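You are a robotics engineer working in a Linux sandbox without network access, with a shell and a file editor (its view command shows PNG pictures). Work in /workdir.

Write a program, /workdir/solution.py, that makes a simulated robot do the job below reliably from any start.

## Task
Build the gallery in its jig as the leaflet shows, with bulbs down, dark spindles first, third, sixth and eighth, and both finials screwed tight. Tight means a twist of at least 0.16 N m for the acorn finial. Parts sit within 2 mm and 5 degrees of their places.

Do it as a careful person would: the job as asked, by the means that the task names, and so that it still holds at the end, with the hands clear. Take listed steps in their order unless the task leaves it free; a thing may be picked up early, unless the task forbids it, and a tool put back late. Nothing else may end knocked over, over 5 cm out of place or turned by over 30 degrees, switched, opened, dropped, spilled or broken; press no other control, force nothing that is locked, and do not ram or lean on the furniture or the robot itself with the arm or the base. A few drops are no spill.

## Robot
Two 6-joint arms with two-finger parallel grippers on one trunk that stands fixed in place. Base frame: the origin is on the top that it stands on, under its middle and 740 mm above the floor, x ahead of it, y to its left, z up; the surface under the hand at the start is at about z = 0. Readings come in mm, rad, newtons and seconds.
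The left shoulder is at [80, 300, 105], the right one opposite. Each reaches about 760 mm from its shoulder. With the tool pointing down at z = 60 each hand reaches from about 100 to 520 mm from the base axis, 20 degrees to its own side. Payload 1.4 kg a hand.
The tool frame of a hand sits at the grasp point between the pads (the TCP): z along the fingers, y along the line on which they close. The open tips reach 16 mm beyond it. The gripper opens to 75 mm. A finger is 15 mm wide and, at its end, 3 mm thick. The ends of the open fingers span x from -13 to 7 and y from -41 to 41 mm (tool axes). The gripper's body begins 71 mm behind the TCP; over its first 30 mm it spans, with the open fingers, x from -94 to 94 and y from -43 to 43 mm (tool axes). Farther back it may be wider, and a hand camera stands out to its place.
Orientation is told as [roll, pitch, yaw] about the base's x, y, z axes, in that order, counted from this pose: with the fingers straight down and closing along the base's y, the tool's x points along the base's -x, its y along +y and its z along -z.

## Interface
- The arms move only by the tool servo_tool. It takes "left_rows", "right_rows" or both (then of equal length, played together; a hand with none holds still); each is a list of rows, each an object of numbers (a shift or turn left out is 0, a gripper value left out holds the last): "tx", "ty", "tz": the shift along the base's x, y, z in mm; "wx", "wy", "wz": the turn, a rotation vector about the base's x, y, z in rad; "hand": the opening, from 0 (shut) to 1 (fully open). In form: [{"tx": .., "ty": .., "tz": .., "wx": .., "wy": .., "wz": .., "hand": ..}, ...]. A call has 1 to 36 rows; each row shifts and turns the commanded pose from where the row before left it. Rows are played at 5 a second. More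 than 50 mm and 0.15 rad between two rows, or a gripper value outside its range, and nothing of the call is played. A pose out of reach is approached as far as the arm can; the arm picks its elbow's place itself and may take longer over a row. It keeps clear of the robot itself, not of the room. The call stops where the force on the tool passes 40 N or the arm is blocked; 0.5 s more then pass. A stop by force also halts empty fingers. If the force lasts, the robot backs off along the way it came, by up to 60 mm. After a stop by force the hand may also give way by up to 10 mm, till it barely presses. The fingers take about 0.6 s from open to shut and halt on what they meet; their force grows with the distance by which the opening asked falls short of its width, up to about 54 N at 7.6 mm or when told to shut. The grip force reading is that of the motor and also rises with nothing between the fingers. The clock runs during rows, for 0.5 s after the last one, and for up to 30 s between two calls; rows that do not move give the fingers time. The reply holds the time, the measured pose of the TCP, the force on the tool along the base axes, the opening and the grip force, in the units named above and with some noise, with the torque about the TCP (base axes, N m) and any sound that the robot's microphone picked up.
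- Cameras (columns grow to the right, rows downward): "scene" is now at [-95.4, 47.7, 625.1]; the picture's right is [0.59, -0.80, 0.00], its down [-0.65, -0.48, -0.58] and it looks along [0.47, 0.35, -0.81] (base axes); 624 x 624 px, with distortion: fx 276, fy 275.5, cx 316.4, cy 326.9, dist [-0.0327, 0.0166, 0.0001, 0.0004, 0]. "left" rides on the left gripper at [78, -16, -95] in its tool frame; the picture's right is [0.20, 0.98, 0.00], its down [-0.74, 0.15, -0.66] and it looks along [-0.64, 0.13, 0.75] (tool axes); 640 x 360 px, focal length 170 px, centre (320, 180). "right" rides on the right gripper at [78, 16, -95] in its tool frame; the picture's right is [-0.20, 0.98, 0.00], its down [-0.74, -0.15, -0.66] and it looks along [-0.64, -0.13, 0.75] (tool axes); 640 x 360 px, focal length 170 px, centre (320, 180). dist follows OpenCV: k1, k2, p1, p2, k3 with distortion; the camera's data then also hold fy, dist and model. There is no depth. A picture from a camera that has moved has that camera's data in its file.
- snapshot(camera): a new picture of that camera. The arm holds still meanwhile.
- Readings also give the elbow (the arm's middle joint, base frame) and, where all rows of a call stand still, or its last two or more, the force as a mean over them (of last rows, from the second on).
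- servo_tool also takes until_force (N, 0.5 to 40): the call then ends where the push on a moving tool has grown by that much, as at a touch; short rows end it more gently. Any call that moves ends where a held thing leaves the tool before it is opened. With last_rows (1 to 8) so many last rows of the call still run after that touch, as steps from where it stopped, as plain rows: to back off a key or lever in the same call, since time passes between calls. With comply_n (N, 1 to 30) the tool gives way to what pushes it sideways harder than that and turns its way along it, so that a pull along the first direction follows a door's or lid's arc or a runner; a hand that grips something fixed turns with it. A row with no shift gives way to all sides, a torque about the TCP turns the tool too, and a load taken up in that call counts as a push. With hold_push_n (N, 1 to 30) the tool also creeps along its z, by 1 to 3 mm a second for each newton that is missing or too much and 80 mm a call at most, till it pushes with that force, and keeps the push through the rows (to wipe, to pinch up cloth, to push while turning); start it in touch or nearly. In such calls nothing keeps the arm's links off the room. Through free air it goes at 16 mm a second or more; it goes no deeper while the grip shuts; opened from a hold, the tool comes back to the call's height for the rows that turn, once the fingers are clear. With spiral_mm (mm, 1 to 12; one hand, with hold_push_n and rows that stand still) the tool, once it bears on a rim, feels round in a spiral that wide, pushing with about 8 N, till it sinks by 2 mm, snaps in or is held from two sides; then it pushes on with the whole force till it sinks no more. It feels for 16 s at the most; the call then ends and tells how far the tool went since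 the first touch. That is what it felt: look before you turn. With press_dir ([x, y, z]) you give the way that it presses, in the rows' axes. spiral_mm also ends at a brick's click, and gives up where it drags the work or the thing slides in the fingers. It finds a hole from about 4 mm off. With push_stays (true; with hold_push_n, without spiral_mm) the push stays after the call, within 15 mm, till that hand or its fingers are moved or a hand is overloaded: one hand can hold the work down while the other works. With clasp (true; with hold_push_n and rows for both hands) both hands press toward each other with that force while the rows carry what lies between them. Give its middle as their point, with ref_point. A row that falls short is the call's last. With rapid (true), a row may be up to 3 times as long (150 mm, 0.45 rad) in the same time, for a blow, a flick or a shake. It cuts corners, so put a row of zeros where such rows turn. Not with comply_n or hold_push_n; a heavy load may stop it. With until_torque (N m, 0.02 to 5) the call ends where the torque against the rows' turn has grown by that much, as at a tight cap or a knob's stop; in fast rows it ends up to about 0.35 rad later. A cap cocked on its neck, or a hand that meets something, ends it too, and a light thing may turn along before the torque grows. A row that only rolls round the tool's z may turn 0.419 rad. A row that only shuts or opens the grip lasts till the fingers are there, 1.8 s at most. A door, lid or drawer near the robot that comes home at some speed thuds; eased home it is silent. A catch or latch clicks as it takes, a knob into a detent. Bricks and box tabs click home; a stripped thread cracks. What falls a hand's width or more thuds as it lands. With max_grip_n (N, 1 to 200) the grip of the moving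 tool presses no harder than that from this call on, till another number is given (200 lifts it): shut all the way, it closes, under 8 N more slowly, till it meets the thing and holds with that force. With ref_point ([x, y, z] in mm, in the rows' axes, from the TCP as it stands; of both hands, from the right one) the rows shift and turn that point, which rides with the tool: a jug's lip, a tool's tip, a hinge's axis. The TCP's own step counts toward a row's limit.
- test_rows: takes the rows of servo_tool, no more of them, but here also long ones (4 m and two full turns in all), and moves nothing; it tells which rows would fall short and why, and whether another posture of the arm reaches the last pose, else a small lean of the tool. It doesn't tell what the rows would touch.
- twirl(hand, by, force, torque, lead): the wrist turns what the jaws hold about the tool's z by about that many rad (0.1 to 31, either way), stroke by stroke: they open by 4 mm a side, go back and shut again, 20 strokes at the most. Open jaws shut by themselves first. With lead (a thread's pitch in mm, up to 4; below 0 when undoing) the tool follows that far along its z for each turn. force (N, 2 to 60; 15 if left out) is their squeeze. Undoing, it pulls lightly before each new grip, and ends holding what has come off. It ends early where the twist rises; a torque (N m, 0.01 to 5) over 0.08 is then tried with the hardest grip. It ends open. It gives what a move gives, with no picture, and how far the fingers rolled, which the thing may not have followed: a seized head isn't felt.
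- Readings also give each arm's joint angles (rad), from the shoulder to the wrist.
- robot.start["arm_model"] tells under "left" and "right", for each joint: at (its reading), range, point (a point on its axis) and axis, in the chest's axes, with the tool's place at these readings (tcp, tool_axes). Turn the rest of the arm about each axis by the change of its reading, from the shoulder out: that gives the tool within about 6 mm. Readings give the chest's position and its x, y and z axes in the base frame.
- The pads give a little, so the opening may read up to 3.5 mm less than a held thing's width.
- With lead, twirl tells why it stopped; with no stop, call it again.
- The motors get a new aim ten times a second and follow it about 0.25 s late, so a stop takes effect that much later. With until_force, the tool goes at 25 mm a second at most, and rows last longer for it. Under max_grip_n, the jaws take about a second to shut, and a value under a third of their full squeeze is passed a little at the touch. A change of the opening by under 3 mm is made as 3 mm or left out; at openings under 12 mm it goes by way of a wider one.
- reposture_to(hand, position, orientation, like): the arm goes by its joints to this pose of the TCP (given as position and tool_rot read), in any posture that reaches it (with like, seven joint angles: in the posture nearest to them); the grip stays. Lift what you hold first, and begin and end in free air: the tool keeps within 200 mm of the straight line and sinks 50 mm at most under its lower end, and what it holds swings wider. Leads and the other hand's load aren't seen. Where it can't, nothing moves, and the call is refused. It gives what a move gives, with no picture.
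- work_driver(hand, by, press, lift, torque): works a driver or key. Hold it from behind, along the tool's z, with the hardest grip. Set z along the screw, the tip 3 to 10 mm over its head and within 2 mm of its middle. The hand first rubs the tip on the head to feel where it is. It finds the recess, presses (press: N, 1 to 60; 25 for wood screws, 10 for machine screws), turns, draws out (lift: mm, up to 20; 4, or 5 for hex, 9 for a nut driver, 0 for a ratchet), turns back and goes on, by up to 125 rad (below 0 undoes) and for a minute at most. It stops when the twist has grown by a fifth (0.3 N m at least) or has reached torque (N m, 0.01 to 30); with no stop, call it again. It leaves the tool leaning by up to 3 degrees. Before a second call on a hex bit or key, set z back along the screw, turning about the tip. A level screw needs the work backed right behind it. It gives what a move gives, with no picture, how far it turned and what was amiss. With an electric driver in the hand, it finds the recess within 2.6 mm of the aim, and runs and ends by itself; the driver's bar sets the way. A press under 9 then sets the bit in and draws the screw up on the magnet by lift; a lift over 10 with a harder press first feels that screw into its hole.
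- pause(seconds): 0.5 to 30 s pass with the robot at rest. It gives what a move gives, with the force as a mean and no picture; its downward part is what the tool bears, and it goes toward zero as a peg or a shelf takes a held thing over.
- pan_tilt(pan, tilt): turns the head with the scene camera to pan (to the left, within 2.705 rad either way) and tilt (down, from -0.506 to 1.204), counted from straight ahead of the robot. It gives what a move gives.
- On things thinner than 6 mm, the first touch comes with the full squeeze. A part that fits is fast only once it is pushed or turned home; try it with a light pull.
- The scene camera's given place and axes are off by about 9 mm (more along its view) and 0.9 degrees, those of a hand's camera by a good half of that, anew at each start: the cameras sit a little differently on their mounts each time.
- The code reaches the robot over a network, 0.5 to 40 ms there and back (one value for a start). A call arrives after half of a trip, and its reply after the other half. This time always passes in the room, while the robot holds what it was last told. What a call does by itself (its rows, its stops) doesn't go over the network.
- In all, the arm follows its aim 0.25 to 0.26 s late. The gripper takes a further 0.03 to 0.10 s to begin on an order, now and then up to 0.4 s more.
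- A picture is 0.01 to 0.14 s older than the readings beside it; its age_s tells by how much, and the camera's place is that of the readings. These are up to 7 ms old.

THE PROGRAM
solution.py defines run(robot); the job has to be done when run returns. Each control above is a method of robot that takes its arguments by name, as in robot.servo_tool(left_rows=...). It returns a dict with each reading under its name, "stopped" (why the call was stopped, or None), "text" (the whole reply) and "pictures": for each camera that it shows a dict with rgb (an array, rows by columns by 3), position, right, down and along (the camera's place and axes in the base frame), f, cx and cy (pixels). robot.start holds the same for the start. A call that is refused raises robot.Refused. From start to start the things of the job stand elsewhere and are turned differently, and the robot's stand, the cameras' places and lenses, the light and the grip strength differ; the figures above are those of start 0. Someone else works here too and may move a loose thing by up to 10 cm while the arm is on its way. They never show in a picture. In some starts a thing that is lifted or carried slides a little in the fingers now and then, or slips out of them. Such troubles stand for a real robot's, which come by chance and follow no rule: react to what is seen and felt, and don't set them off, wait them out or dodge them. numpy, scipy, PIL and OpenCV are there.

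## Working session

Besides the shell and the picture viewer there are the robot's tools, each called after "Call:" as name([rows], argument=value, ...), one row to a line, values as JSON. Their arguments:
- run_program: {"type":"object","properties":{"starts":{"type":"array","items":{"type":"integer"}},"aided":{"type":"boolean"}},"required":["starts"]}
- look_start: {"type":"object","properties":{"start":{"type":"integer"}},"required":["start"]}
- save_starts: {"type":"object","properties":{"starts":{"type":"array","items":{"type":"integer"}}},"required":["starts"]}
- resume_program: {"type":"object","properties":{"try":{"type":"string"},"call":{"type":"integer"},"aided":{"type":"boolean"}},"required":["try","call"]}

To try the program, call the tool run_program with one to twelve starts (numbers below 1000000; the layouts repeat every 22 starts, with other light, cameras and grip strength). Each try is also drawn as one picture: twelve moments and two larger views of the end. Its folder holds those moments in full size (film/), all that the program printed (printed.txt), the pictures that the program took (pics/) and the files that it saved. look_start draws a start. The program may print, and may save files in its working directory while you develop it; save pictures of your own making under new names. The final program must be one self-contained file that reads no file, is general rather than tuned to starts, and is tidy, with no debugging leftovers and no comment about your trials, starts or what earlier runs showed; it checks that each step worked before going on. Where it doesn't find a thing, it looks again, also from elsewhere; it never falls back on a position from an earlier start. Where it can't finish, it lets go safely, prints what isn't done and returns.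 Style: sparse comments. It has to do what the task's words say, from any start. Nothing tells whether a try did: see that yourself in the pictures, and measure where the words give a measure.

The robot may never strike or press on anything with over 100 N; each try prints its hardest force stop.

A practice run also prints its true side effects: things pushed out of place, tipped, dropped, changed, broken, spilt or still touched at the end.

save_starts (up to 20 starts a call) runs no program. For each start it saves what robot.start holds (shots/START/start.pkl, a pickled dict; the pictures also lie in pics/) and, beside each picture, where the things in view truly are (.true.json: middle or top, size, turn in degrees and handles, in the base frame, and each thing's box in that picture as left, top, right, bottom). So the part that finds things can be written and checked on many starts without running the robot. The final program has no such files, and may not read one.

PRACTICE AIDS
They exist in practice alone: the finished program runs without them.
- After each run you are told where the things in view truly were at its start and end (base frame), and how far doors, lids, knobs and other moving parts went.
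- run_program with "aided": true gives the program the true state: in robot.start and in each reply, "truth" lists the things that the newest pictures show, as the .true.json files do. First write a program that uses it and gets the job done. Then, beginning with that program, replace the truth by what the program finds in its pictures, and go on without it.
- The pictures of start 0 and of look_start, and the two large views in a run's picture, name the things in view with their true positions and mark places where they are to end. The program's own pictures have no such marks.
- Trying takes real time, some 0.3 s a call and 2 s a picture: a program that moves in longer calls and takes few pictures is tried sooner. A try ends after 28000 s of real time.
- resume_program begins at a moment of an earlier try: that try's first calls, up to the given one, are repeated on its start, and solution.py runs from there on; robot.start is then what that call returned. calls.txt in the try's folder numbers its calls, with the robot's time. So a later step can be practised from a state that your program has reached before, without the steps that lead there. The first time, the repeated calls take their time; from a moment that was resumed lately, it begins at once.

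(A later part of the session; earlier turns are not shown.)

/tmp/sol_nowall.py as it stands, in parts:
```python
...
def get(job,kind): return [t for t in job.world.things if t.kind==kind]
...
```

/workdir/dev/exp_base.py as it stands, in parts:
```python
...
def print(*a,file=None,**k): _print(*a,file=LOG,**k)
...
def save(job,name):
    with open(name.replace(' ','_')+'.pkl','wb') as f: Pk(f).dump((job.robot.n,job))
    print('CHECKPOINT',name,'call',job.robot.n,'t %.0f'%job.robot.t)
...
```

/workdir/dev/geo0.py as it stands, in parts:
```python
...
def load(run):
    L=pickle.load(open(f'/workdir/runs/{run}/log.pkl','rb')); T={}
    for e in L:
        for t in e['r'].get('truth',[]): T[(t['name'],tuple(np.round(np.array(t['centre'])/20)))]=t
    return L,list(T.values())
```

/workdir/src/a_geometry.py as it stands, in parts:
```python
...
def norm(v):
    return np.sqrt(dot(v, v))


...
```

Call:
run_program(starts=[612,613,614,615,616,617,618,619,620,621,622,623])

```text
start 612: the program ran to its end; ended at 1151 s after 796 calls; force stops 0; side effects: none; picture: runs/051_start612/film.png
truly, at the start (base frame, mm): gallery jig middle [235.0, 330.0, 18.0], turned -90.0 degrees; gallery foot rail middle [235.0, 550.0, 62.0], turned 0.0 degrees; gallery top rail middle [282.0, 747.0, 17.0], turned -91.0 degrees; end post middle [117.0, 659.0, 39.0], turned 43.0 degrees; end post middle [432.0, 603.0, 11.0], turned 84.0 degrees; dark spindle middle [130.0, 75.0, 51.0], turned -87.0 degrees; dark spindle middle [185.0, 78.0, 51.0], turned -87.0 degrees; dark spindle middle [240.0, 81.0, 51.0], turned -87.0 degrees; dark spindle middle [295.0, 84.0, 51.0], turned -87.0 degrees; pale spindle middle [134.0, 0.0, 51.0], turned -87.0 degrees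; pale spindle middle [189.0, 3.0, 51.0], turned -87.0 degrees; pale spindle middle [244.0, 6.0, 51.0], turned -87.0 degrees; pale spindle middle [299.0, 9.0, 51.0], turned -87.0 degrees; acorn finial middle [370.0, 713.0, 25.0], turned 120.0 degrees; acorn finial middle [359.0, 771.0, 25.0], turned 45.0 degrees; gallery leaflet middle [522.0, 330.0, 133.0], turned -90.0 degrees
truly, at the end (base frame, mm): gallery jig middle [235.0, 330.0, 18.0], turned -90.0 degrees; gallery foot rail middle [235.0, 330.0, 79.0], turned 90.0 degrees; gallery top rail middle [235.0, 330.0, 114.0], turned -90.0 degrees; end post middle [235.0, 457.0, 76.0], turned 20.0 degrees; end post middle [235.0, 203.0, 76.0], turned 55.0 degrees; dark spindle middle [235.0, 428.0, 76.0], turned 77.0 degrees; dark spindle middle [235.0, 372.0, 76.0], turned -31.0 degrees; dark spindle middle [235.0, 288.0, 76.0], turned -31.0 degrees; dark spindle middle [235.0, 232.0, 76.0], turned -61.0 degrees; pale spindle middle [235.0, 400.0, 76.0], turned 75.0 degrees; pale spindle middle [235.0, 344.0, 76.0], turned -16.0 degrees; pale spindle middle [235.0, 316.0, 76.0], turned -15.0 degrees; pale spindle middle [235.0, 260.0, 76.0], turned -75.0 degrees; acorn finial middle [235.0, 457.0, 138.0], turned -34.0 degrees; acorn finial middle [235.0, 203.0, 138.0], turned 168.0 degrees; left gallery parts board middle [235.0, 645.0, 5.0], turned -90.0 degrees
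truly, parts that move: vice jaw slides from 0 (shut) to 80 (open) mm: -0 at the start, -0 to -0 on the way, -0 at the end
Trying again: the foot rail has slipped out of the fingers.
The gallery is built.

start 613: the program ran to its end; ended at 1154 s after 850 calls; force stops 0; side effects: none; picture: runs/051_start613/film.png
truly, at the start (base frame, mm): gallery jig middle [235.0, 330.0, 18.0], turned -90.0 degrees; gallery foot rail middle [235.0, 550.0, 62.0], turned 0.0 degrees; gallery top rail middle [235.0, 625.0, 17.0], turned 0.0 degrees; end post middle [139.0, 788.0, 39.0], turned -108.0 degrees; end post middle [478.0, 666.0, 30.0], turned -27.0 degrees; dark spindle middle [135.0, 90.0, 51.0], turned -90.0 degrees; dark spindle middle [190.0, 90.0, 51.0], turned -90.0 degrees; dark spindle middle [245.0, 90.0, 51.0], turned -90.0 degrees; dark spindle middle [300.0, 90.0, 51.0], turned -90.0 degrees; pale spindle middle [135.0, 15.0, 51.0], turned -90.0 degrees; pale spindle middle [190.0, 15.0, 51.0], turned -90.0 degrees; pale spindle middle [245.0, 15.0, 51.0], turned -90.0 degrees; pale spindle middle [300.0, 15.0, 51.0], turned -90.0 degrees; acorn finial middle [352.0, 691.0, 25.0], turned -177.0 degrees; acorn finial middle [381.0, 745.0, 25.0], turned 27.0 degrees; gallery leaflet middle [517.0, 387.0, 133.0], turned -91.0 degrees
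truly, at the end (base frame, mm): gallery jig middle [235.0, 330.0, 18.0], turned -90.0 degrees; gallery foot rail middle [235.0, 330.0, 79.0], turned 90.0 degrees; gallery top rail middle [235.0, 330.0, 114.0], turned 90.0 degrees; end post middle [235.0, 457.0, 76.0], turned -114.0 degrees; end post middle [235.0, 203.0, 76.0], turned -117.0 degrees; dark spindle middle [235.0, 428.0, 76.0], turned 76.0 degrees; dark spindle middle [235.0, 372.0, 76.0], turned -31.0 degrees; dark spindle middle [235.0, 288.0, 76.0], turned -46.0 degrees; dark spindle middle [235.0, 232.0, 76.0], turned -61.0 degrees; pale spindle middle [235.0, 400.0, 76.0], turned 80.0 degrees; pale spindle middle [235.0, 344.0, 76.0], turned -29.0 degrees; pale spindle middle [235.0, 316.0, 76.0], turned -31.0 degrees; pale spindle middle [235.0, 260.0, 76.0], turned -47.0 degrees; acorn finial middle [235.0, 457.0, 138.0], turned 27.0 degrees; acorn finial middle [235.0, 203.0, 138.0], turned 161.0 degrees; left gallery parts board middle [235.0, 645.0, 5.0], turned -90.0 degrees
truly, parts that move: vice jaw slides from 0 (shut) to 80 (open) mm: -0 at the start, -0 to -0 on the way, -0 at the end
The gallery is built.

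start 614: the program ran to its end; ended at 1250 s after 901 calls; force stops 0; side effects: none; picture: runs/051_start614/film.png
truly, at the start (base frame, mm): gallery jig middle [235.0, 330.0, 18.0], turned -90.0 degrees; gallery foot rail middle [235.0, 550.0, 62.0], turned 0.0 degrees; gallery top rail middle [235.0, 625.0, 17.0], turned 0.0 degrees; end post middle [24.0, 743.0, 30.0], turned -114.0 degrees; end post middle [271.0, 775.0, 39.0], turned 160.0 degrees; dark spindle middle [130.0, 79.0, 51.0], turned -88.0 degrees; dark spindle middle [185.0, 81.0, 51.0], turned -88.0 degrees; dark spindle middle [240.0, 82.0, 51.0], turned -88.0 degrees; dark spindle middle [295.0, 84.0, 51.0], turned -88.0 degrees; pale spindle middle [132.0, 4.0, 51.0], turned -88.0 degrees; pale spindle middle [187.0, 6.0, 51.0], turned -88.0 degrees; pale spindle middle [242.0, 7.0, 51.0], turned -88.0 degrees; pale spindle middle [297.0, 9.0, 51.0], turned -88.0 degrees; acorn finial middle [391.0, 812.0, 14.0], turned 0.0 degrees; acorn finial middle [392.0, 724.0, 25.0], turned -143.0 degrees; gallery leaflet middle [524.0, 251.0, 133.0], turned -91.0 degrees
truly, at the end (base frame, mm): gallery jig middle [235.0, 330.0, 18.0], turned -90.0 degrees; gallery foot rail middle [235.0, 330.0, 79.0], turned 90.0 degrees; gallery top rail middle [235.0, 330.0, 114.0], turned 90.0 degrees; end post middle [236.0, 457.0, 76.0], turned -127.0 degrees; end post middle [234.0, 204.0, 76.0], turned 39.0 degrees; dark spindle middle [235.0, 428.0, 76.0], turned 72.0 degrees; dark spindle middle [235.0, 372.0, 76.0], turned -30.0 degrees; dark spindle middle [235.0, 288.0, 76.0], turned -28.0 degrees; dark spindle middle [235.0, 232.0, 76.0], turned -58.0 degrees;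 pale spindle middle [235.0, 400.0, 76.0], turned 75.0 degrees; pale spindle middle [235.0, 344.0, 76.0], turned -14.0 degrees; pale spindle middle [235.0, 316.0, 76.0], turned -30.0 degrees; pale spindle middle [235.0, 260.0, 76.0], turned -30.0 degrees; acorn finial middle [235.0, 203.0, 138.0], turned -141.0 degrees; acorn finial middle [235.0, 457.0, 138.0], turned 50.0 degrees; left gallery parts board middle [235.0, 645.0, 5.0], turned -90.0 degrees
truly, parts that move: vice jaw slides from 0 (shut) to 80 (open) mm: -0 at the start, -0 to -0 on the way, -0 at the end
The gallery is built.

start 615: the program ran to its end; ended at 1167 s after 891 calls; force stops 0; side effects: none; picture: runs/051_start615/film.png
truly, at the start (base frame, mm): gallery jig middle [335.0, 330.0, 18.0], turned -90.0 degrees; gallery foot rail middle [335.0, 550.0, 62.0], turned 0.0 degrees; gallery top rail middle [335.0, 625.0, 17.0], turned 0.0 degrees; end post middle [203.0, 697.0, 39.0], turned 126.0 degrees; end post middle [355.0, 776.0, 39.0], turned 34.0 degrees; dark spindle middle [234.0, 89.0, 51.0], turned -91.0 degrees; dark spindle middle [289.0, 88.0, 51.0], turned -91.0 degrees; dark spindle middle [344.0, 88.0, 51.0], turned -91.0 degrees; dark spindle middle [399.0, 87.0, 51.0], turned -91.0 degrees; pale spindle middle [234.0, 14.0, 51.0], turned -91.0 degrees; pale spindle middle [289.0, 13.0, 51.0], turned -91.0 degrees; pale spindle middle [344.0, 13.0, 51.0], turned -91.0 degrees; pale spindle middle [399.0, 12.0, 51.0], turned -91.0 degrees; acorn finial middle [411.0, 686.0, 25.0], turned -107.0 degrees; acorn finial middle [452.0, 782.0, 25.0], turned -101.0 degrees; gallery leaflet middle [625.0, 342.0, 133.0], turned -88.0 degrees
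truly, at the end (base frame, mm): gallery jig middle [335.0, 330.0, 18.0], turned -90.0 degrees; gallery foot rail middle [335.0, 330.0, 79.0], turned 90.0 degrees; gallery top rail middle [335.0, 330.0, 114.0], turned 90.0 degrees; end post middle [335.0, 458.0, 76.0], turned 141.0 degrees; end post middle [335.0, 204.0, 76.0], turned -95.0 degrees; dark spindle middle [335.0, 428.0, 76.0], turned 45.0 degrees; dark spindle middle [335.0, 372.0, 76.0], turned -29.0 degrees; dark spindle middle [335.0, 288.0, 76.0], turned -60.0 degrees; dark spindle middle [335.0, 232.0, 76.0], turned -60.0 degrees; pale spindle middle [335.0, 400.0, 76.0], turned -15.0 degrees; pale spindle middle [335.0, 344.0, 76.0], turned -45.0 degrees; pale spindle middle [335.0, 316.0, 76.0], turned -45.0 degrees; pale spindle middle [335.0, 260.0, 76.0], turned -45.0 degrees; acorn finial middle [335.0, 457.0, 138.0], turned 88.0 degrees; acorn finial middle [335.0, 203.0, 138.0], turned 42.0 degrees; left gallery parts board middle [335.0, 645.0, 5.0], turned -90.0 degrees
truly, parts that move: vice jaw slides from 0 (shut) to 80 (open) mm: -0 at the start, -0 to -0 on the way, -0 at the end; vice screw bar turns from 0 (shut) to 200 (open) degrees: -0 at the start, -0 to -0 on the way, -0 at the end
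The gallery is built.

start 616: the program ran to its end; ended at 1175 s after 836 calls; force stops 0; side effects: none; picture: runs/051_start616/film.png
truly, at the start (base frame, mm): gallery jig middle [235.0, 330.0, 18.0], turned -90.0 degrees; gallery foot rail middle [235.0, 550.0, 62.0], turned 0.0 degrees; gallery top rail middle [301.0, 618.0, 17.0], turned -172.0 degrees; end post middle [130.0, 781.0, 39.0], turned 89.0 degrees; end post middle [185.0, 735.0, 39.0], turned -179.0 degrees; dark spindle middle [130.0, 80.0, 51.0], turned -89.0 degrees; dark spindle middle [185.0, 81.0, 51.0], turned -89.0 degrees; dark spindle middle [240.0, 82.0, 51.0], turned -89.0 degrees; dark spindle middle [295.0, 83.0, 51.0], turned -89.0 degrees; pale spindle middle [132.0, 5.0, 51.0], turned -89.0 degrees; pale spindle middle [187.0, 6.0, 51.0], turned -89.0 degrees; pale spindle middle [242.0, 7.0, 51.0], turned -89.0 degrees; pale spindle middle [297.0, 8.0, 51.0], turned -89.0 degrees; acorn finial middle [353.0, 769.0, 25.0], turned 81.0 degrees; acorn finial middle [428.0, 757.0, 14.0], turned 68.0 degrees; gallery leaflet middle [525.0, 330.0, 133.0], turned -90.0 degrees
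truly, at the end (base frame, mm): gallery jig middle [235.0, 330.0, 18.0], turned -90.0 degrees; gallery foot rail middle [235.0, 330.0, 79.0], turned 90.0 degrees; gallery top rail middle [235.0, 330.0, 114.0], turned -90.0 degrees; end post middle [234.0, 203.0, 76.0], turned -53.0 degrees; end post middle [236.0, 457.0, 76.0], turned 169.0 degrees; dark spindle middle [235.0, 428.0, 76.0], turned 74.0 degrees; dark spindle middle [235.0, 372.0, 76.0], turned -30.0 degrees; dark spindle middle [235.0, 288.0, 76.0], turned -46.0 degrees; dark spindle middle [235.0, 232.0, 76.0], turned -61.0 degrees; pale spindle middle [235.0, 400.0, 76.0], turned 75.0 degrees; pale spindle middle [235.0, 344.0, 76.0], turned -30.0 degrees; pale spindle middle [235.0, 316.0, 76.0], turned -30.0 degrees; pale spindle middle [235.0, 260.0, 76.0], turned -91.0 degrees; acorn finial middle [235.0, 457.0, 138.0], turned -90.0 degrees; acorn finial middle [235.0, 203.0, 138.0], turned -93.0 degrees; left gallery parts board middle [235.0, 645.0, 5.0], turned -90.0 degrees
truly, parts that move: vice jaw slides from 0 (shut) to 80 (open) mm: -0 at the start, -0 to -0 on the way, -0 at the end
The gallery is built.

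start 617: the program ran to its end; ended at 1151 s after 810 calls; force stops 0; side effects: none; picture: runs/051_start617/film.png
truly, at the start (base frame, mm): gallery jig middle [335.0, 330.0, 18.0], turned -90.0 degrees; gallery foot rail middle [335.0, 550.0, 62.0], turned 0.0 degrees; gallery top rail middle [294.0, 627.0, 17.0], turned 4.0 degrees; end post middle [279.0, 749.0, 39.0], turned -148.0 degrees; end post middle [346.0, 820.0, 11.0], turned 1.0 degrees; dark spindle middle [235.0, 90.0, 51.0], turned -90.0 degrees; dark spindle middle [290.0, 90.0, 51.0], turned -90.0 degrees; dark spindle middle [345.0, 90.0, 51.0], turned -90.0 degrees; dark spindle middle [400.0, 90.0, 51.0], turned -90.0 degrees; pale spindle middle [235.0, 15.0, 51.0], turned -90.0 degrees; pale spindle middle [290.0, 15.0, 51.0], turned -90.0 degrees; pale spindle middle [345.0, 15.0, 51.0], turned -90.0 degrees; pale spindle middle [400.0, 15.0, 51.0], turned -90.0 degrees; acorn finial middle [381.0, 683.0, 25.0], turned 93.0 degrees; acorn finial middle [483.0, 766.0, 25.0], turned 1.0 degrees; gallery leaflet middle [625.0, 330.0, 133.0], turned -90.0 degrees
truly, at the end (base frame, mm): gallery jig middle [335.0, 330.0, 18.0], turned -90.0 degrees; gallery foot rail middle [335.0, 330.0, 79.0], turned 90.0 degrees; gallery top rail middle [335.0, 330.0, 114.0], turned 90.0 degrees; end post middle [335.0, 456.0, 76.0], turned -126.0 degrees; end post middle [335.0, 202.0, 76.0], turned -124.0 degrees; dark spindle middle [335.0, 428.0, 76.0], turned 45.0 degrees; dark spindle middle [335.0, 372.0, 76.0], turned -30.0 degrees; dark spindle middle [335.0, 288.0, 76.0], turned -61.0 degrees; dark spindle middle [335.0, 232.0, 76.0], turned -60.0 degrees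; pale spindle middle [335.0, 400.0, 76.0], turned -15.0 degrees; pale spindle middle [335.0, 344.0, 76.0], turned -45.0 degrees; pale spindle middle [335.0, 316.0, 76.0], turned -45.0 degrees; pale spindle middle [335.0, 260.0, 76.0], turned -45.0 degrees; acorn finial middle [335.0, 457.0, 138.0], turned -75.0 degrees; acorn finial middle [335.0, 203.0, 138.0], turned 150.0 degrees; left gallery parts board middle [335.0, 645.0, 5.0], turned -90.0 degrees
truly, parts that move: vice jaw slides from 0 (shut) to 80 (open) mm: -0 at the start, -0 to -0 on the way, -0 at the end; vice screw bar turns from 0 (shut) to 200 (open) degrees: -0 at the start, -0 to -0 on the way, -0 at the end
The gallery is built.

start 618: the program ran to its end; ended at 1321 s after 1030 calls; force stops 0; side effects: none; picture: runs/051_start618/film.png
truly, at the start (base frame, mm): gallery jig middle [389.0, 101.0, 18.0], turned 169.0 degrees; gallery foot rail middle [385.0, 300.0, 62.0], turned 0.0 degrees; gallery top rail middle [385.0, 375.0, 17.0], turned 0.0 degrees; end post middle [176.0, 456.0, 30.0], turned -148.0 degrees; end post middle [310.0, 575.0, 11.0], turned -171.0 degrees; dark spindle middle [276.0, -150.0, 51.0], turned -90.0 degrees; dark spindle middle [331.0, -150.0, 51.0], turned -90.0 degrees; dark spindle middle [386.0, -151.0, 51.0], turned -90.0 degrees; dark spindle middle [441.0, -151.0, 51.0], turned -90.0 degrees; pale spindle middle [275.0, -225.0, 51.0], turned -90.0 degrees; pale spindle middle [330.0, -225.0, 51.0], turned -90.0 degrees; pale spindle middle [385.0, -226.0, 51.0], turned -90.0 degrees; pale spindle middle [440.0, -226.0, 51.0], turned -90.0 degrees; acorn finial middle [584.0, 519.0, 12.0], turned -111.0 degrees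; right gallery parts board middle [375.0, -226.0, 11.0], turned -90.0 degrees; left gallery parts board middle [385.0, 395.0, 5.0], turned -90.0 degrees
truly, at the end (base frame, mm): gallery jig middle [389.0, 101.0, 18.0], turned 169.0 degrees; gallery foot rail middle [389.0, 101.0, 79.0], turned -11.0 degrees; gallery top rail middle [389.0, 101.0, 114.0], turned -11.0 degrees; end post middle [514.0, 76.0, 76.0], turned 129.0 degrees; end post middle [265.0, 126.0, 76.0], turned -19.0 degrees; dark spindle middle [486.0, 81.0, 76.0], turned -59.0 degrees; dark spindle middle [430.0, 92.0, 76.0], turned -57.0 degrees; dark spindle middle [348.0, 109.0, 76.0], turned -73.0 degrees; dark spindle middle [293.0, 120.0, 76.0], turned -146.0 degrees; pale spindle middle [458.0, 87.0, 76.0], turned -5.0 degrees; pale spindle middle [403.0, 98.0, 76.0], turned -71.0 degrees; pale spindle middle [376.0, 104.0, 76.0], turned -72.0 degrees; pale spindle middle [321.0, 115.0, 76.0], turned -86.0 degrees; acorn finial middle [265.0, 126.0, 138.0], turned 51.0 degrees; acorn finial middle [514.0, 76.0, 138.0], turned 162.0 degrees; left gallery parts board middle [385.0, 395.0, 5.0], turned -90.0 degrees
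The gallery is built.

start 619: the program ran to its end; ended at 1110 s after 810 calls; force stops 0; side effects: none; picture: runs/051_start619/film.png
truly, at the start (base frame, mm): gallery jig middle [235.0, 330.0, 18.0], turned -90.0 degrees; gallery foot rail middle [235.0, 550.0, 62.0], turned 0.0 degrees; gallery top rail middle [235.0, 625.0, 17.0], turned 0.0 degrees; end post middle [106.0, 746.0, 39.0], turned -26.0 degrees; end post middle [205.0, 762.0, 39.0], turned -96.0 degrees; dark spindle middle [148.0, 89.0, 51.0], turned -90.0 degrees; dark spindle middle [203.0, 88.0, 51.0], turned -90.0 degrees; dark spindle middle [258.0, 88.0, 51.0], turned -90.0 degrees; dark spindle middle [313.0, 88.0, 51.0], turned -90.0 degrees; pale spindle middle [147.0, 14.0, 51.0], turned -90.0 degrees; pale spindle middle [202.0, 13.0, 51.0], turned -90.0 degrees; pale spindle middle [257.0, 13.0, 51.0], turned -90.0 degrees; pale spindle middle [312.0, 13.0, 51.0], turned -90.0 degrees; acorn finial middle [349.0, 750.0, 25.0], turned -46.0 degrees; acorn finial middle [388.0, 677.0, 25.0], turned 133.0 degrees; gallery leaflet middle [525.0, 330.0, 133.0], turned -90.0 degrees
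truly, at the end (base frame, mm): gallery jig middle [235.0, 330.0, 18.0], turned -90.0 degrees; gallery foot rail middle [235.0, 330.0, 79.0], turned 90.0 degrees; gallery top rail middle [235.0, 331.0, 114.0], turned 90.0 degrees; end post middle [235.0, 457.0, 76.0], turned -51.0 degrees; end post middle [235.0, 203.0, 76.0], turned 139.0 degrees; dark spindle middle [235.0, 428.0, 76.0], turned 59.0 degrees; dark spindle middle [235.0, 372.0, 76.0], turned 28.0 degrees; dark spindle middle [235.0, 288.0, 76.0], turned -46.0 degrees; dark spindle middle [235.0, 233.0, 76.0], turned -75.0 degrees; pale spindle middle [235.0, 400.0, 76.0], turned 73.0 degrees; pale spindle middle [235.0, 344.0, 76.0], turned -32.0 degrees; pale spindle middle [235.0, 316.0, 76.0], turned -46.0 degrees; pale spindle middle [235.0, 260.0, 76.0], turned -46.0 degrees; acorn finial middle [235.0, 203.0, 138.0], turned 80.0 degrees; acorn finial middle [235.0, 457.0, 138.0], turned -19.0 degrees; left gallery parts board middle [235.0, 645.0, 5.0], turned -90.0 degrees
truly, parts that move: vice jaw slides from 0 (shut) to 80 (open) mm: -0 at the start, -0 to -0 on the way, -0 at the end
The gallery is built.

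start 620: the program ran to its end; ended at 1101 s after 792 calls; force stops 0; side effects: none; picture: runs/051_start620/film.png
truly, at the start (base frame, mm): gallery jig middle [335.0, 330.0, 18.0], turned -90.0 degrees; gallery foot rail middle [335.0, 550.0, 62.0], turned 0.0 degrees; gallery top rail middle [335.0, 625.0, 17.0], turned 0.0 degrees; end post middle [138.0, 676.0, 11.0], turned 110.0 degrees; end post middle [361.0, 670.0, 39.0], turned 121.0 degrees; dark spindle middle [235.0, 90.0, 51.0], turned -90.0 degrees; dark spindle middle [290.0, 90.0, 51.0], turned -90.0 degrees; dark spindle middle [345.0, 90.0, 51.0], turned -90.0 degrees; dark spindle middle [400.0, 90.0, 51.0], turned -90.0 degrees; pale spindle middle [235.0, 15.0, 51.0], turned -90.0 degrees; pale spindle middle [290.0, 15.0, 51.0], turned -90.0 degrees; pale spindle middle [345.0, 15.0, 51.0], turned -90.0 degrees; pale spindle middle [400.0, 15.0, 51.0], turned -90.0 degrees; acorn finial middle [455.0, 774.0, 25.0], turned 43.0 degrees; acorn finial middle [464.0, 688.0, 25.0], turned -152.0 degrees; gallery leaflet middle [627.0, 344.0, 133.0], turned -90.0 degrees
truly, at the end (base frame, mm): gallery jig middle [335.0, 330.0, 18.0], turned -90.0 degrees; gallery foot rail middle [335.0, 330.0, 79.0], turned 90.0 degrees; gallery top rail middle [335.0, 330.0, 114.0], turned 90.0 degrees; end post middle [335.0, 457.0, 76.0], turned -142.0 degrees; end post middle [335.0, 202.0, 76.0], turned 7.0 degrees; dark spindle middle [335.0, 428.0, 76.0], turned 45.0 degrees; dark spindle middle [335.0, 372.0, 76.0], turned -30.0 degrees; dark spindle middle [335.0, 288.0, 76.0], turned -61.0 degrees; dark spindle middle [335.0, 232.0, 76.0], turned -58.0 degrees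; pale spindle middle [335.0, 400.0, 76.0], turned -15.0 degrees; pale spindle middle [335.0, 344.0, 76.0], turned -46.0 degrees; pale spindle middle [335.0, 316.0, 76.0], turned -46.0 degrees; pale spindle middle [335.0, 260.0, 76.0], turned -45.0 degrees; acorn finial middle [335.0, 203.0, 138.0], turned 179.0 degrees; acorn finial middle [335.0, 457.0, 138.0], turned 37.0 degrees; left gallery parts board middle [335.0, 645.0, 5.0], turned -90.0 degrees
The gallery is built.

start 621: the program ran to its end; ended at 1192 s after 915 calls; force stops 0; side effects: none; picture: runs/051_start621/film.png
truly, at the start (base frame, mm): gallery jig middle [235.0, 330.0, 18.0], turned -90.0 degrees; gallery foot rail middle [235.0, 550.0, 62.0], turned 0.0 degrees; gallery top rail middle [294.0, 628.0, 17.0], turned 172.0 degrees; end post middle [150.0, 739.0, 39.0], turned -36.0 degrees; end post middle [213.0, 781.0, 39.0], turned 15.0 degrees; dark spindle middle [127.0, 81.0, 51.0], turned -89.0 degrees; dark spindle middle [182.0, 82.0, 51.0], turned -89.0 degrees; dark spindle middle [237.0, 83.0, 51.0], turned -89.0 degrees; dark spindle middle [292.0, 84.0, 51.0], turned -89.0 degrees; pale spindle middle [128.0, 6.0, 51.0], turned -89.0 degrees; pale spindle middle [183.0, 7.0, 51.0], turned -89.0 degrees; pale spindle middle [238.0, 8.0, 51.0], turned -89.0 degrees; pale spindle middle [293.0, 9.0, 51.0], turned -89.0 degrees; acorn finial middle [300.0, 747.0, 25.0], turned 164.0 degrees; acorn finial middle [389.0, 771.0, 25.0], turned 78.0 degrees; gallery leaflet middle [532.0, 303.0, 133.0], turned -90.0 degrees
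truly, at the end (base frame, mm): gallery jig middle [235.0, 330.0, 18.0], turned -90.0 degrees; gallery foot rail middle [235.0, 330.0, 79.0], turned 90.0 degrees; gallery top rail middle [235.0, 330.0, 114.0], turned -90.0 degrees; end post middle [235.0, 457.0, 76.0], turned -37.0 degrees; end post middle [234.0, 203.0, 76.0], turned -110.0 degrees; dark spindle middle [235.0, 428.0, 76.0], turned 74.0 degrees; dark spindle middle [235.0, 372.0, 76.0], turned -16.0 degrees; dark spindle middle [235.0, 288.0, 76.0], turned -47.0 degrees; dark spindle middle [235.0, 232.0, 76.0], turned -45.0 degrees; pale spindle middle [235.0, 400.0, 76.0], turned 60.0 degrees; pale spindle middle [235.0, 344.0, 76.0], turned -30.0 degrees; pale spindle middle [235.0, 316.0, 76.0], turned -29.0 degrees; pale spindle middle [235.0, 260.0, 76.0], turned -47.0 degrees; acorn finial middle [235.0, 457.0, 138.0], turned 0.0 degrees; acorn finial middle [235.0, 203.0, 138.0], turned -149.0 degrees; left gallery parts board middle [235.0, 645.0, 5.0], turned -90.0 degrees
truly, parts that move: vice jaw slides from 0 (shut) to 80 (open) mm: -0 at the start, -0 to -0 on the way, -0 at the end
The gallery is built.

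start 622: the program ran to its end; ended at 1174 s after 861 calls; force stops 0; side effects: none; picture: runs/051_start622/film.png
truly, at the start (base frame, mm): gallery jig middle [335.0, 330.0, 18.0], turned -90.0 degrees; gallery foot rail middle [335.0, 550.0, 62.0], turned 0.0 degrees; gallery top rail middle [335.0, 625.0, 17.0], turned 0.0 degrees; end post middle [218.0, 734.0, 39.0], turned -52.0 degrees; end post middle [374.0, 722.0, 39.0], turned 29.0 degrees; dark spindle middle [235.0, 90.0, 51.0], turned -90.0 degrees; dark spindle middle [290.0, 90.0, 51.0], turned -90.0 degrees; dark spindle middle [345.0, 90.0, 51.0], turned -90.0 degrees; dark spindle middle [400.0, 90.0, 51.0], turned -90.0 degrees; pale spindle middle [235.0, 15.0, 51.0], turned -90.0 degrees; pale spindle middle [290.0, 15.0, 51.0], turned -90.0 degrees; pale spindle middle [345.0, 15.0, 51.0], turned -90.0 degrees; pale spindle middle [400.0, 15.0, 51.0], turned -90.0 degrees; acorn finial middle [528.0, 743.0, 14.0], turned -70.0 degrees; acorn finial middle [450.0, 705.0, 25.0], turned -180.0 degrees; gallery leaflet middle [627.0, 411.0, 133.0], turned -89.0 degrees
truly, at the end (base frame, mm): gallery jig middle [335.0, 330.0, 18.0], turned -90.0 degrees; gallery foot rail middle [335.0, 330.0, 79.0], turned 90.0 degrees; gallery top rail middle [335.0, 330.0, 114.0], turned 90.0 degrees; end post middle [335.0, 457.0, 76.0], turned -54.0 degrees; end post middle [335.0, 203.0, 76.0], turned -98.0 degrees; dark spindle middle [335.0, 428.0, 76.0], turned 45.0 degrees; dark spindle middle [335.0, 372.0, 76.0], turned -45.0 degrees; dark spindle middle [335.0, 288.0, 76.0], turned -61.0 degrees; dark spindle middle [335.0, 232.0, 76.0], turned -61.0 degrees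; pale spindle middle [335.0, 400.0, 76.0], turned -12.0 degrees; pale spindle middle [335.0, 344.0, 76.0], turned -46.0 degrees; pale spindle middle [335.0, 316.0, 76.0], turned -46.0 degrees; pale spindle middle [335.0, 260.0, 76.0], turned -46.0 degrees; acorn finial middle [335.0, 203.0, 138.0], turned 2.0 degrees; acorn finial middle [335.0, 457.0, 138.0], turned 16.0 degrees; left gallery parts board middle [335.0, 645.0, 5.0], turned -90.0 degrees
truly, parts that move: vice jaw slides from 0 (shut) to 80 (open) mm: -0 at the start, -0 to -0 on the way, -0 at the end; vice screw bar turns from 0 (shut) to 200 (open) degrees: -0 at the start, -0 to -0 on the way, -0 at the end
The gallery is built.

start 623: the program ran to its end; ended at 1207 s after 850 calls; force stops 0; side effects: none; picture: runs/051_start623/film.png
truly, at the start (base frame, mm): gallery jig middle [235.0, 330.0, 18.0], turned -90.0 degrees; gallery foot rail middle [235.0, 550.0, 62.0], turned 0.0 degrees; gallery top rail middle [235.0, 625.0, 17.0], turned 0.0 degrees; end post middle [102.0, 831.0, 11.0], turned -171.0 degrees; end post middle [254.0, 781.0, 39.0], turned -116.0 degrees; dark spindle middle [135.0, 90.0, 51.0], turned -90.0 degrees; dark spindle middle [190.0, 90.0, 51.0], turned -90.0 degrees; dark spindle middle [245.0, 90.0, 51.0], turned -90.0 degrees; dark spindle middle [300.0, 90.0, 51.0], turned -90.0 degrees; pale spindle middle [135.0, 15.0, 51.0], turned -90.0 degrees; pale spindle middle [190.0, 15.0, 51.0], turned -90.0 degrees; pale spindle middle [245.0, 15.0, 51.0], turned -90.0 degrees; pale spindle middle [300.0, 15.0, 51.0], turned -90.0 degrees; acorn finial middle [327.0, 821.0, 13.0], turned 134.0 degrees; acorn finial middle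 [431.0, 727.0, 12.0], turned -95.0 degrees; gallery leaflet middle [515.0, 356.0, 133.0], turned -90.0 degrees
truly, at the end (base frame, mm): gallery jig middle [235.0, 330.0, 18.0], turned -90.0 degrees; gallery foot rail middle [235.0, 330.0, 79.0], turned 90.0 degrees; gallery top rail middle [235.0, 330.0, 114.0], turned 90.0 degrees; end post middle [234.0, 203.0, 76.0], turned -84.0 degrees; end post middle [236.0, 457.0, 76.0], turned -115.0 degrees; dark spindle middle [235.0, 428.0, 76.0], turned 59.0 degrees; dark spindle middle [235.0, 372.0, 76.0], turned 59.0 degrees; dark spindle middle [235.0, 288.0, 76.0], turned -30.0 degrees; dark spindle middle [235.0, 232.0, 76.0], turned -59.0 degrees; pale spindle middle [235.0, 400.0, 76.0], turned 74.0 degrees; pale spindle middle [235.0, 344.0, 76.0], turned 59.0 degrees; pale spindle middle [235.0, 316.0, 76.0], turned 30.0 degrees; pale spindle middle [235.0, 260.0, 76.0], turned -45.0 degrees; acorn finial middle [235.0, 203.0, 138.0], turned -9.0 degrees; acorn finial middle [235.0, 457.0, 138.0], turned 91.0 degrees; left gallery parts board middle [235.0, 645.0, 5.0], turned -90.0 degrees
truly, parts that move: vice jaw slides from 0 (shut) to 80 (open) mm: -0 at the start, -0 to -0 on the way, -0 at the end
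The gallery is built.
```

View /workdir/runs/051_start612/film.png

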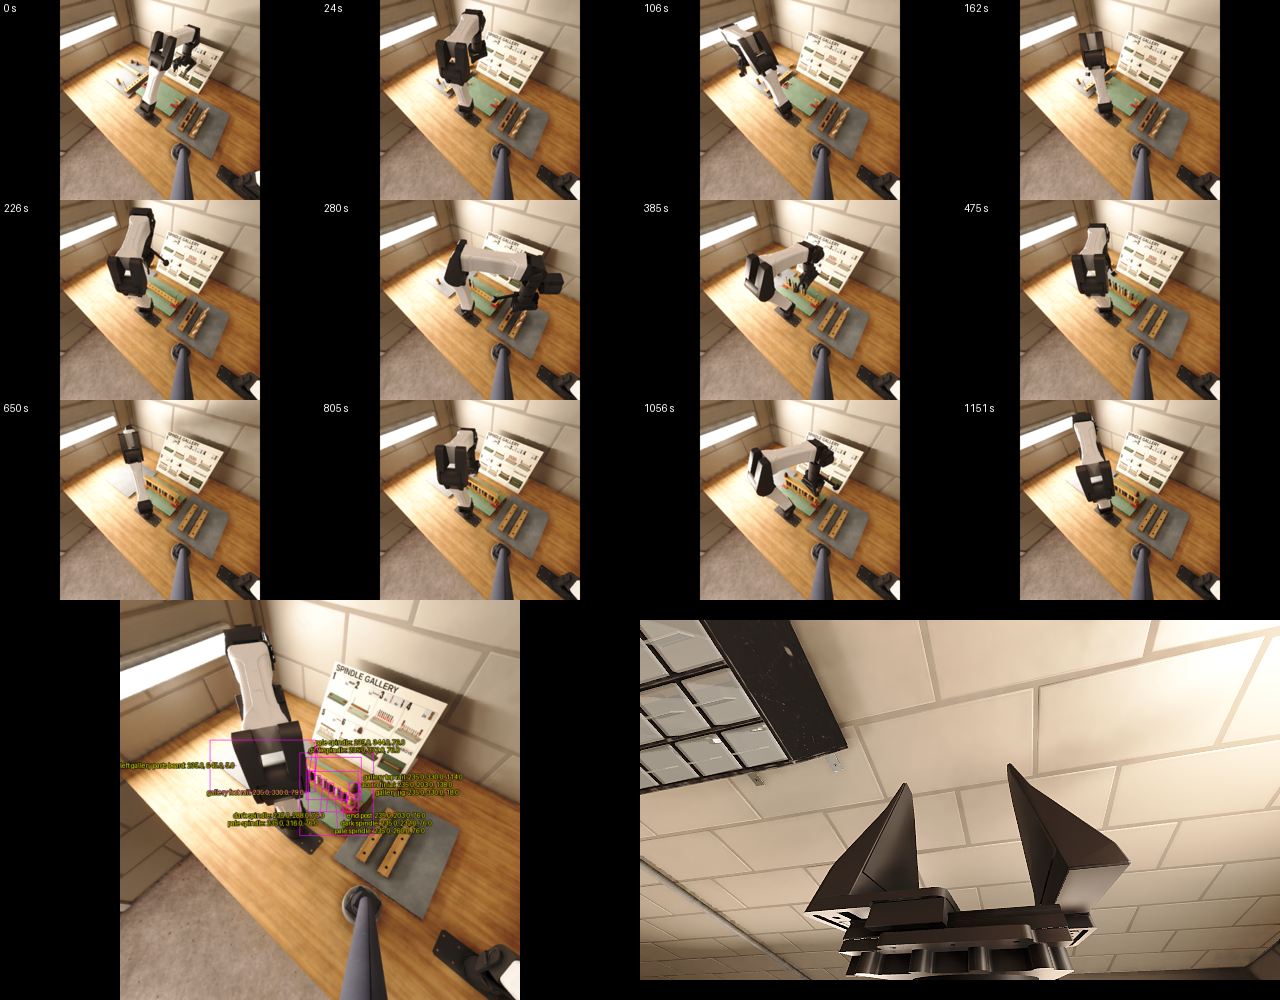

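```bash
cd /workdir; cmp solution.py /tmp/sol_051.py && cmp solution.py runs/051_start623/solution.py && echo same; ls runs/051_start612/film; for d in runs/051*; do echo $d $(ls $d/pics | grep png | sort -n | tail -4 | tr '\n' ' '); done; python -c "
from PIL import Image; print(Image.open('runs/051_start612/film.png').size)"
```

```text
same
00_0s.png
01_24s.png
02_106s.png
03_162s.png
04_226s.png
05_280s.png
06_385s.png
07_475s.png
08_650s.png
09_805s.png
10_1056s.png
11_1151s.png
runs/051_start612 837_left.png 840_left.png 842_left.png 844_left.png
runs/051_start613 887_left.png 891_left.png 895_left.png 898_left.png
runs/051_start614 941_left.png 945_left.png 949_left.png 952_left.png
runs/051_start615 932_left.png 935_left.png 937_left.png 939_left.png
runs/051_start616 873_left.png 877_left.png 881_left.png 884_left.png
runs/051_start617 850_left.png 853_left.png 855_left.png 857_left.png
runs/051_start618 1075_left.png 1078_left.png 1080_left.png 1082_left.png
runs/051_start619 849_left.png 853_left.png 856_left.png 858_left.png
runs/051_start620 832_left.png 835_left.png 838_left.png 840_left.png
runs/051_start621 954_left.png 958_left.png 962_left.png 965_left.png
runs/051_start622 903_left.png 906_left.png 908_left.png 910_left.png
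runs/051_start623 892_left.png 895_left.png 897_left.png 899_left.png
(1280, 1000)
```

```bash
cd /workdir; python - <<'EOF'
import glob,os,numpy as np
from PIL import Image,ImageDraw
t=[]
for d in sorted(glob.glob('runs/051*')):
    p=sorted(glob.glob(d+'/pics/*_left.png'),key=lambda f:int(os.path.basename(f).split('_')[0]))[-2]
    im=Image.open(p).convert('RGB').crop((140,110,500,330)).resize((684,418),Image.LANCZOS); ImageDraw.Draw(im).text((5,5),d[-3:],fill=(255,0,255)); t.append(np.array(im))
Image.fromarray(np.vstack([np.hstack(t[i:i+3]) for i in range(0,12,3)])).save('/tmp/m.png')
EOF
```

```text
(no output)
```

View /tmp/m.png

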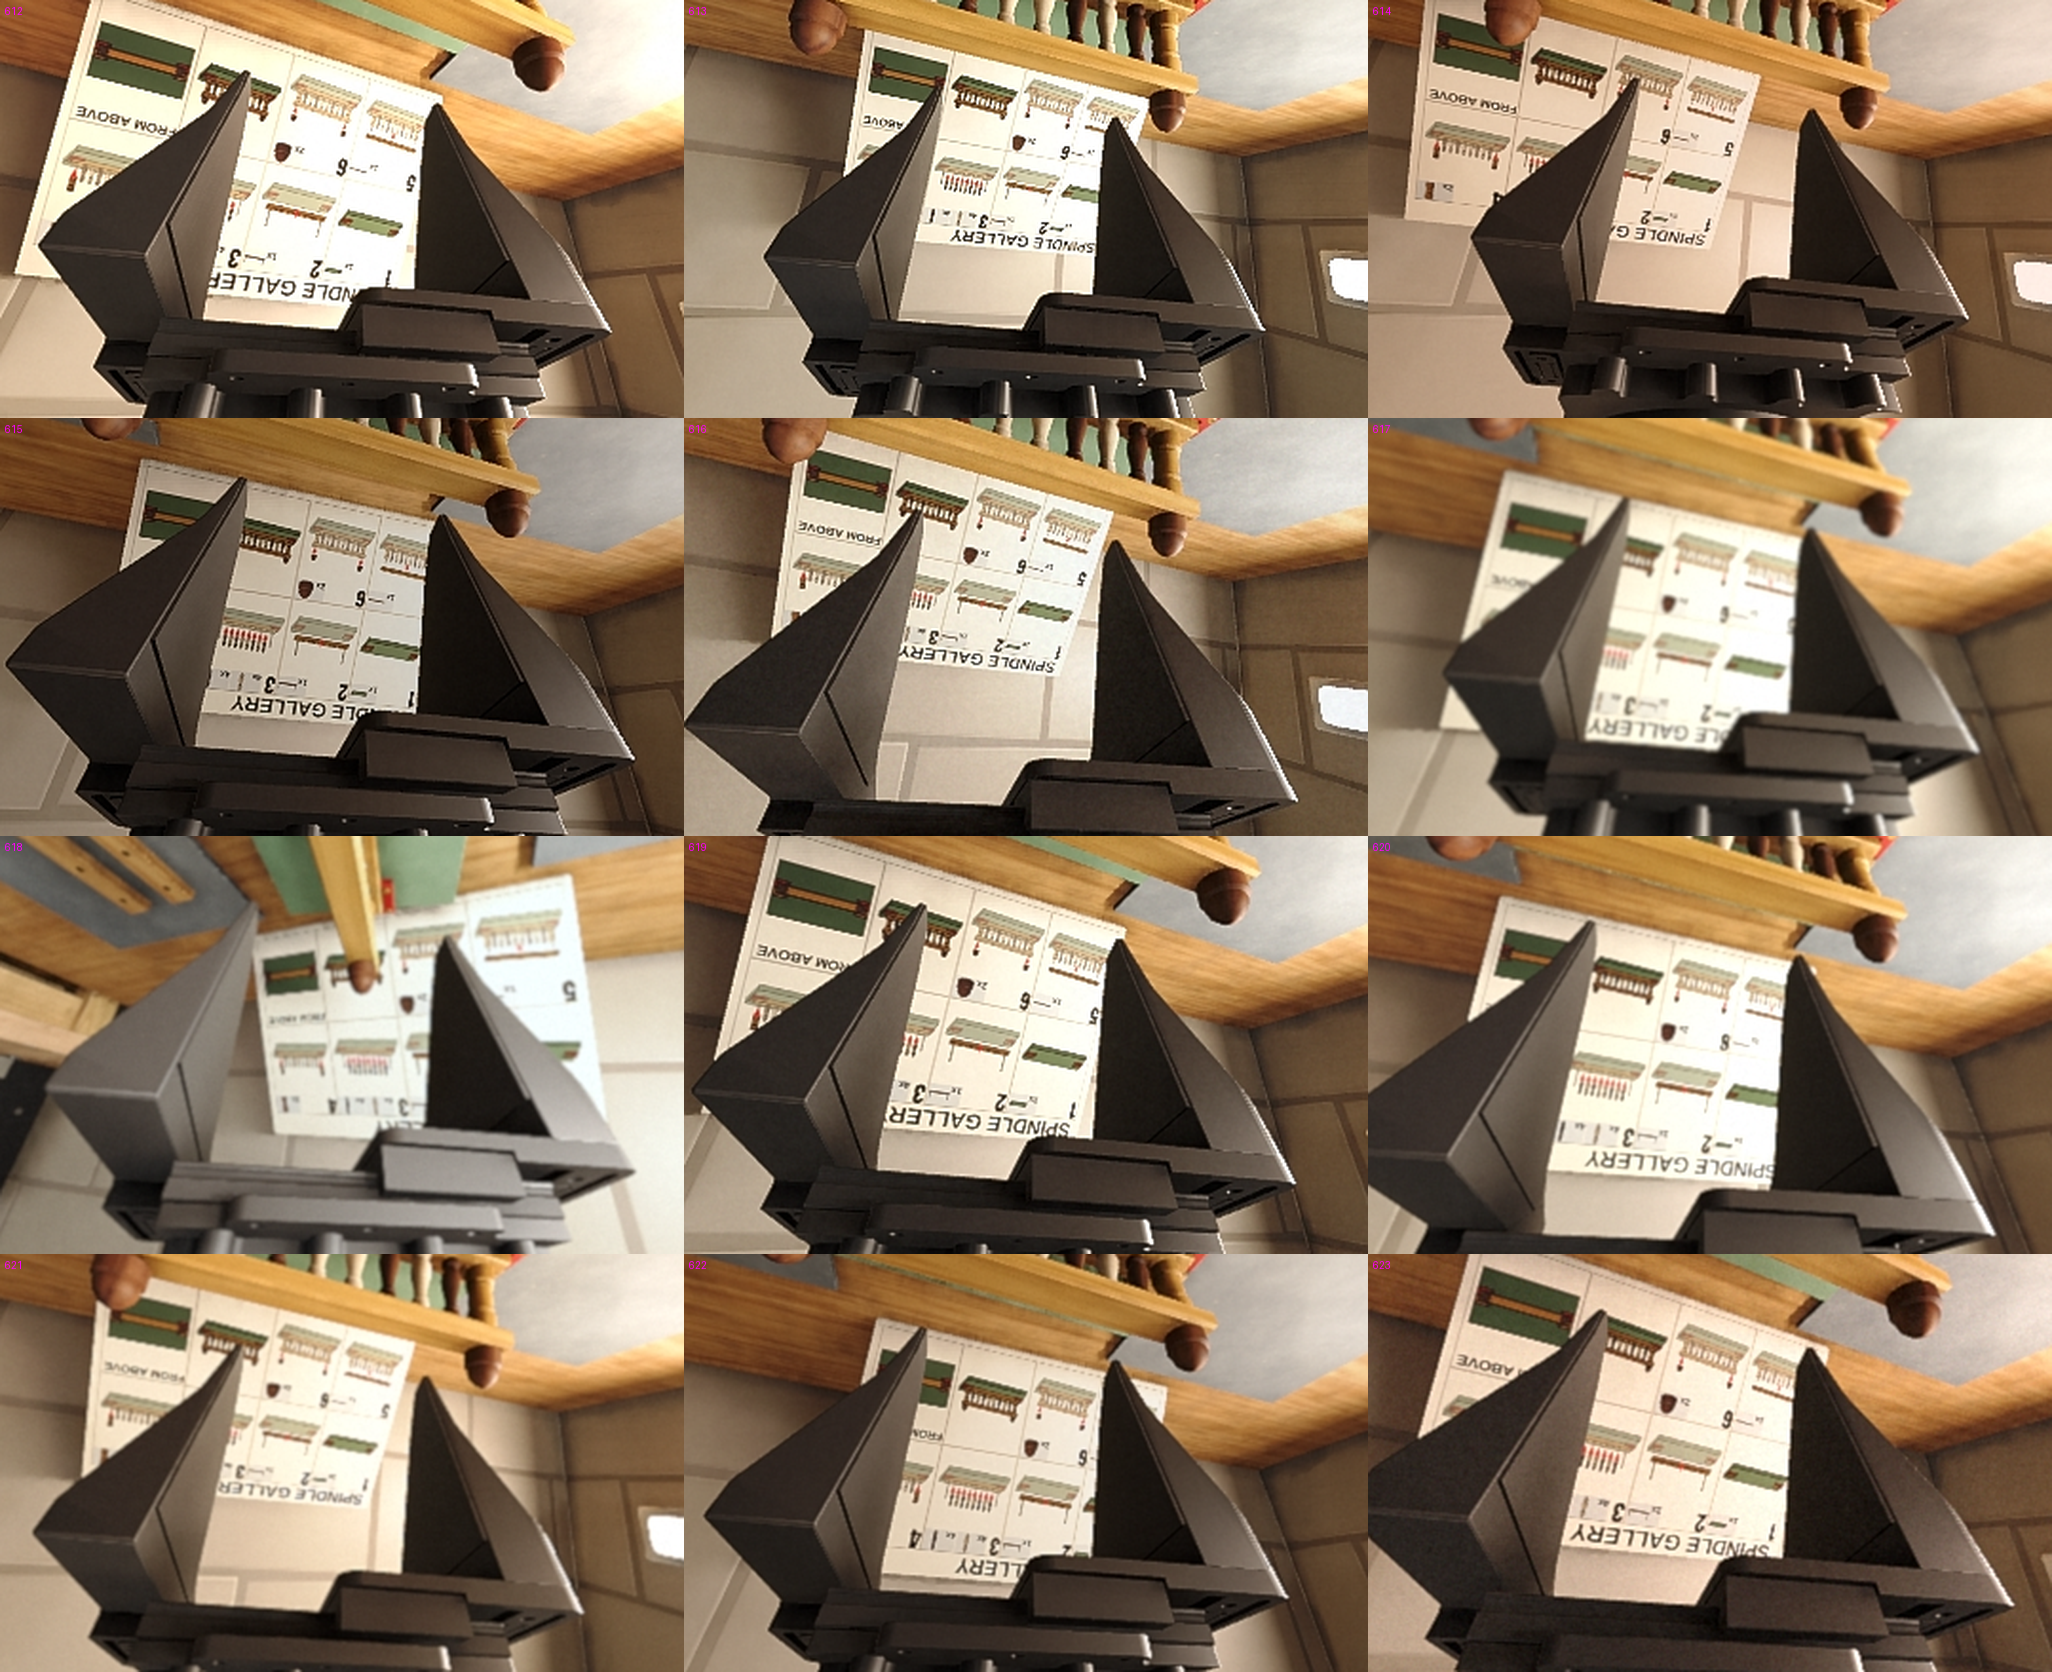

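```bash
cd /workdir; python - <<'EOF'
import glob,os,json,numpy as np
from PIL import Image,ImageDraw
t=[]
jig={'615':335,'617':335,'620':335,'622':335}
for d in sorted(glob.glob('runs/051*')):
    n=d[-3:]; c=np.array([389,101,75.]) if n=='618' else np.array([jig.get(n,235),330,75.]); ax=np.array([.98,-.19,0]) if n=='618' else np.array([0,1.,0]); side=np.cross(ax,[0,0,1])
    ps=sorted(glob.glob(d+'/pics/*_left.png'),key=lambda f:int(os.path.basename(f).split('_')[0])); best=None
    for p in ps[int(len(ps)*.52):]:
        j=json.load(open(p[:-3]+'json')); R=np.array([j['right'],j['down'],j['along']]); e=np.array(j['position'])
        P=np.array([c+ax*a+[0,0,h] for a in(-135,135) for h in(-40,45)]); v=(P-e)@R.T
        if v[:,2].min()<30: continue
        px=v[:,:2]/v[:,2:]*j['f']+[j['cx'],j['cy']]
        if px.min()<0 or px[:,0].max()>640 or px[:,1].max()>(200 if abs(px[:,0].mean()-320)<150 else 300): continue
        s=abs((c-e)@side)/np.linalg.norm(c-e)**2
        if best is None or s>best[0]: best=s,p,px
    _,p,px=best; m=(px.min(0)+px.max(0))/2; w=max(np.ptp(px[:,0]),np.ptp(px[:,1])*1.6)/2+10
    im=Image.open(p).convert('RGB').crop((int(m[0]-w),int(m[1]-w/1.6),int(m[0]+w),int(m[1]+w/1.6))).resize((640,400),Image.LANCZOS)
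    if px[1,1]+px[3,1]>px[0,1]+px[2,1]: im=im.rotate(180)
    ImageDraw.Draw(im).text((5,5),n+' '+os.path.basename(p),fill=(255,0,255)); t.append(np.array(im))
Image.fromarray(np.vstack([np.hstack(t[i:i+3]) for i in range(0,12,3)])).save('/tmp/m.png')
EOF
```

```text
(no output)
```

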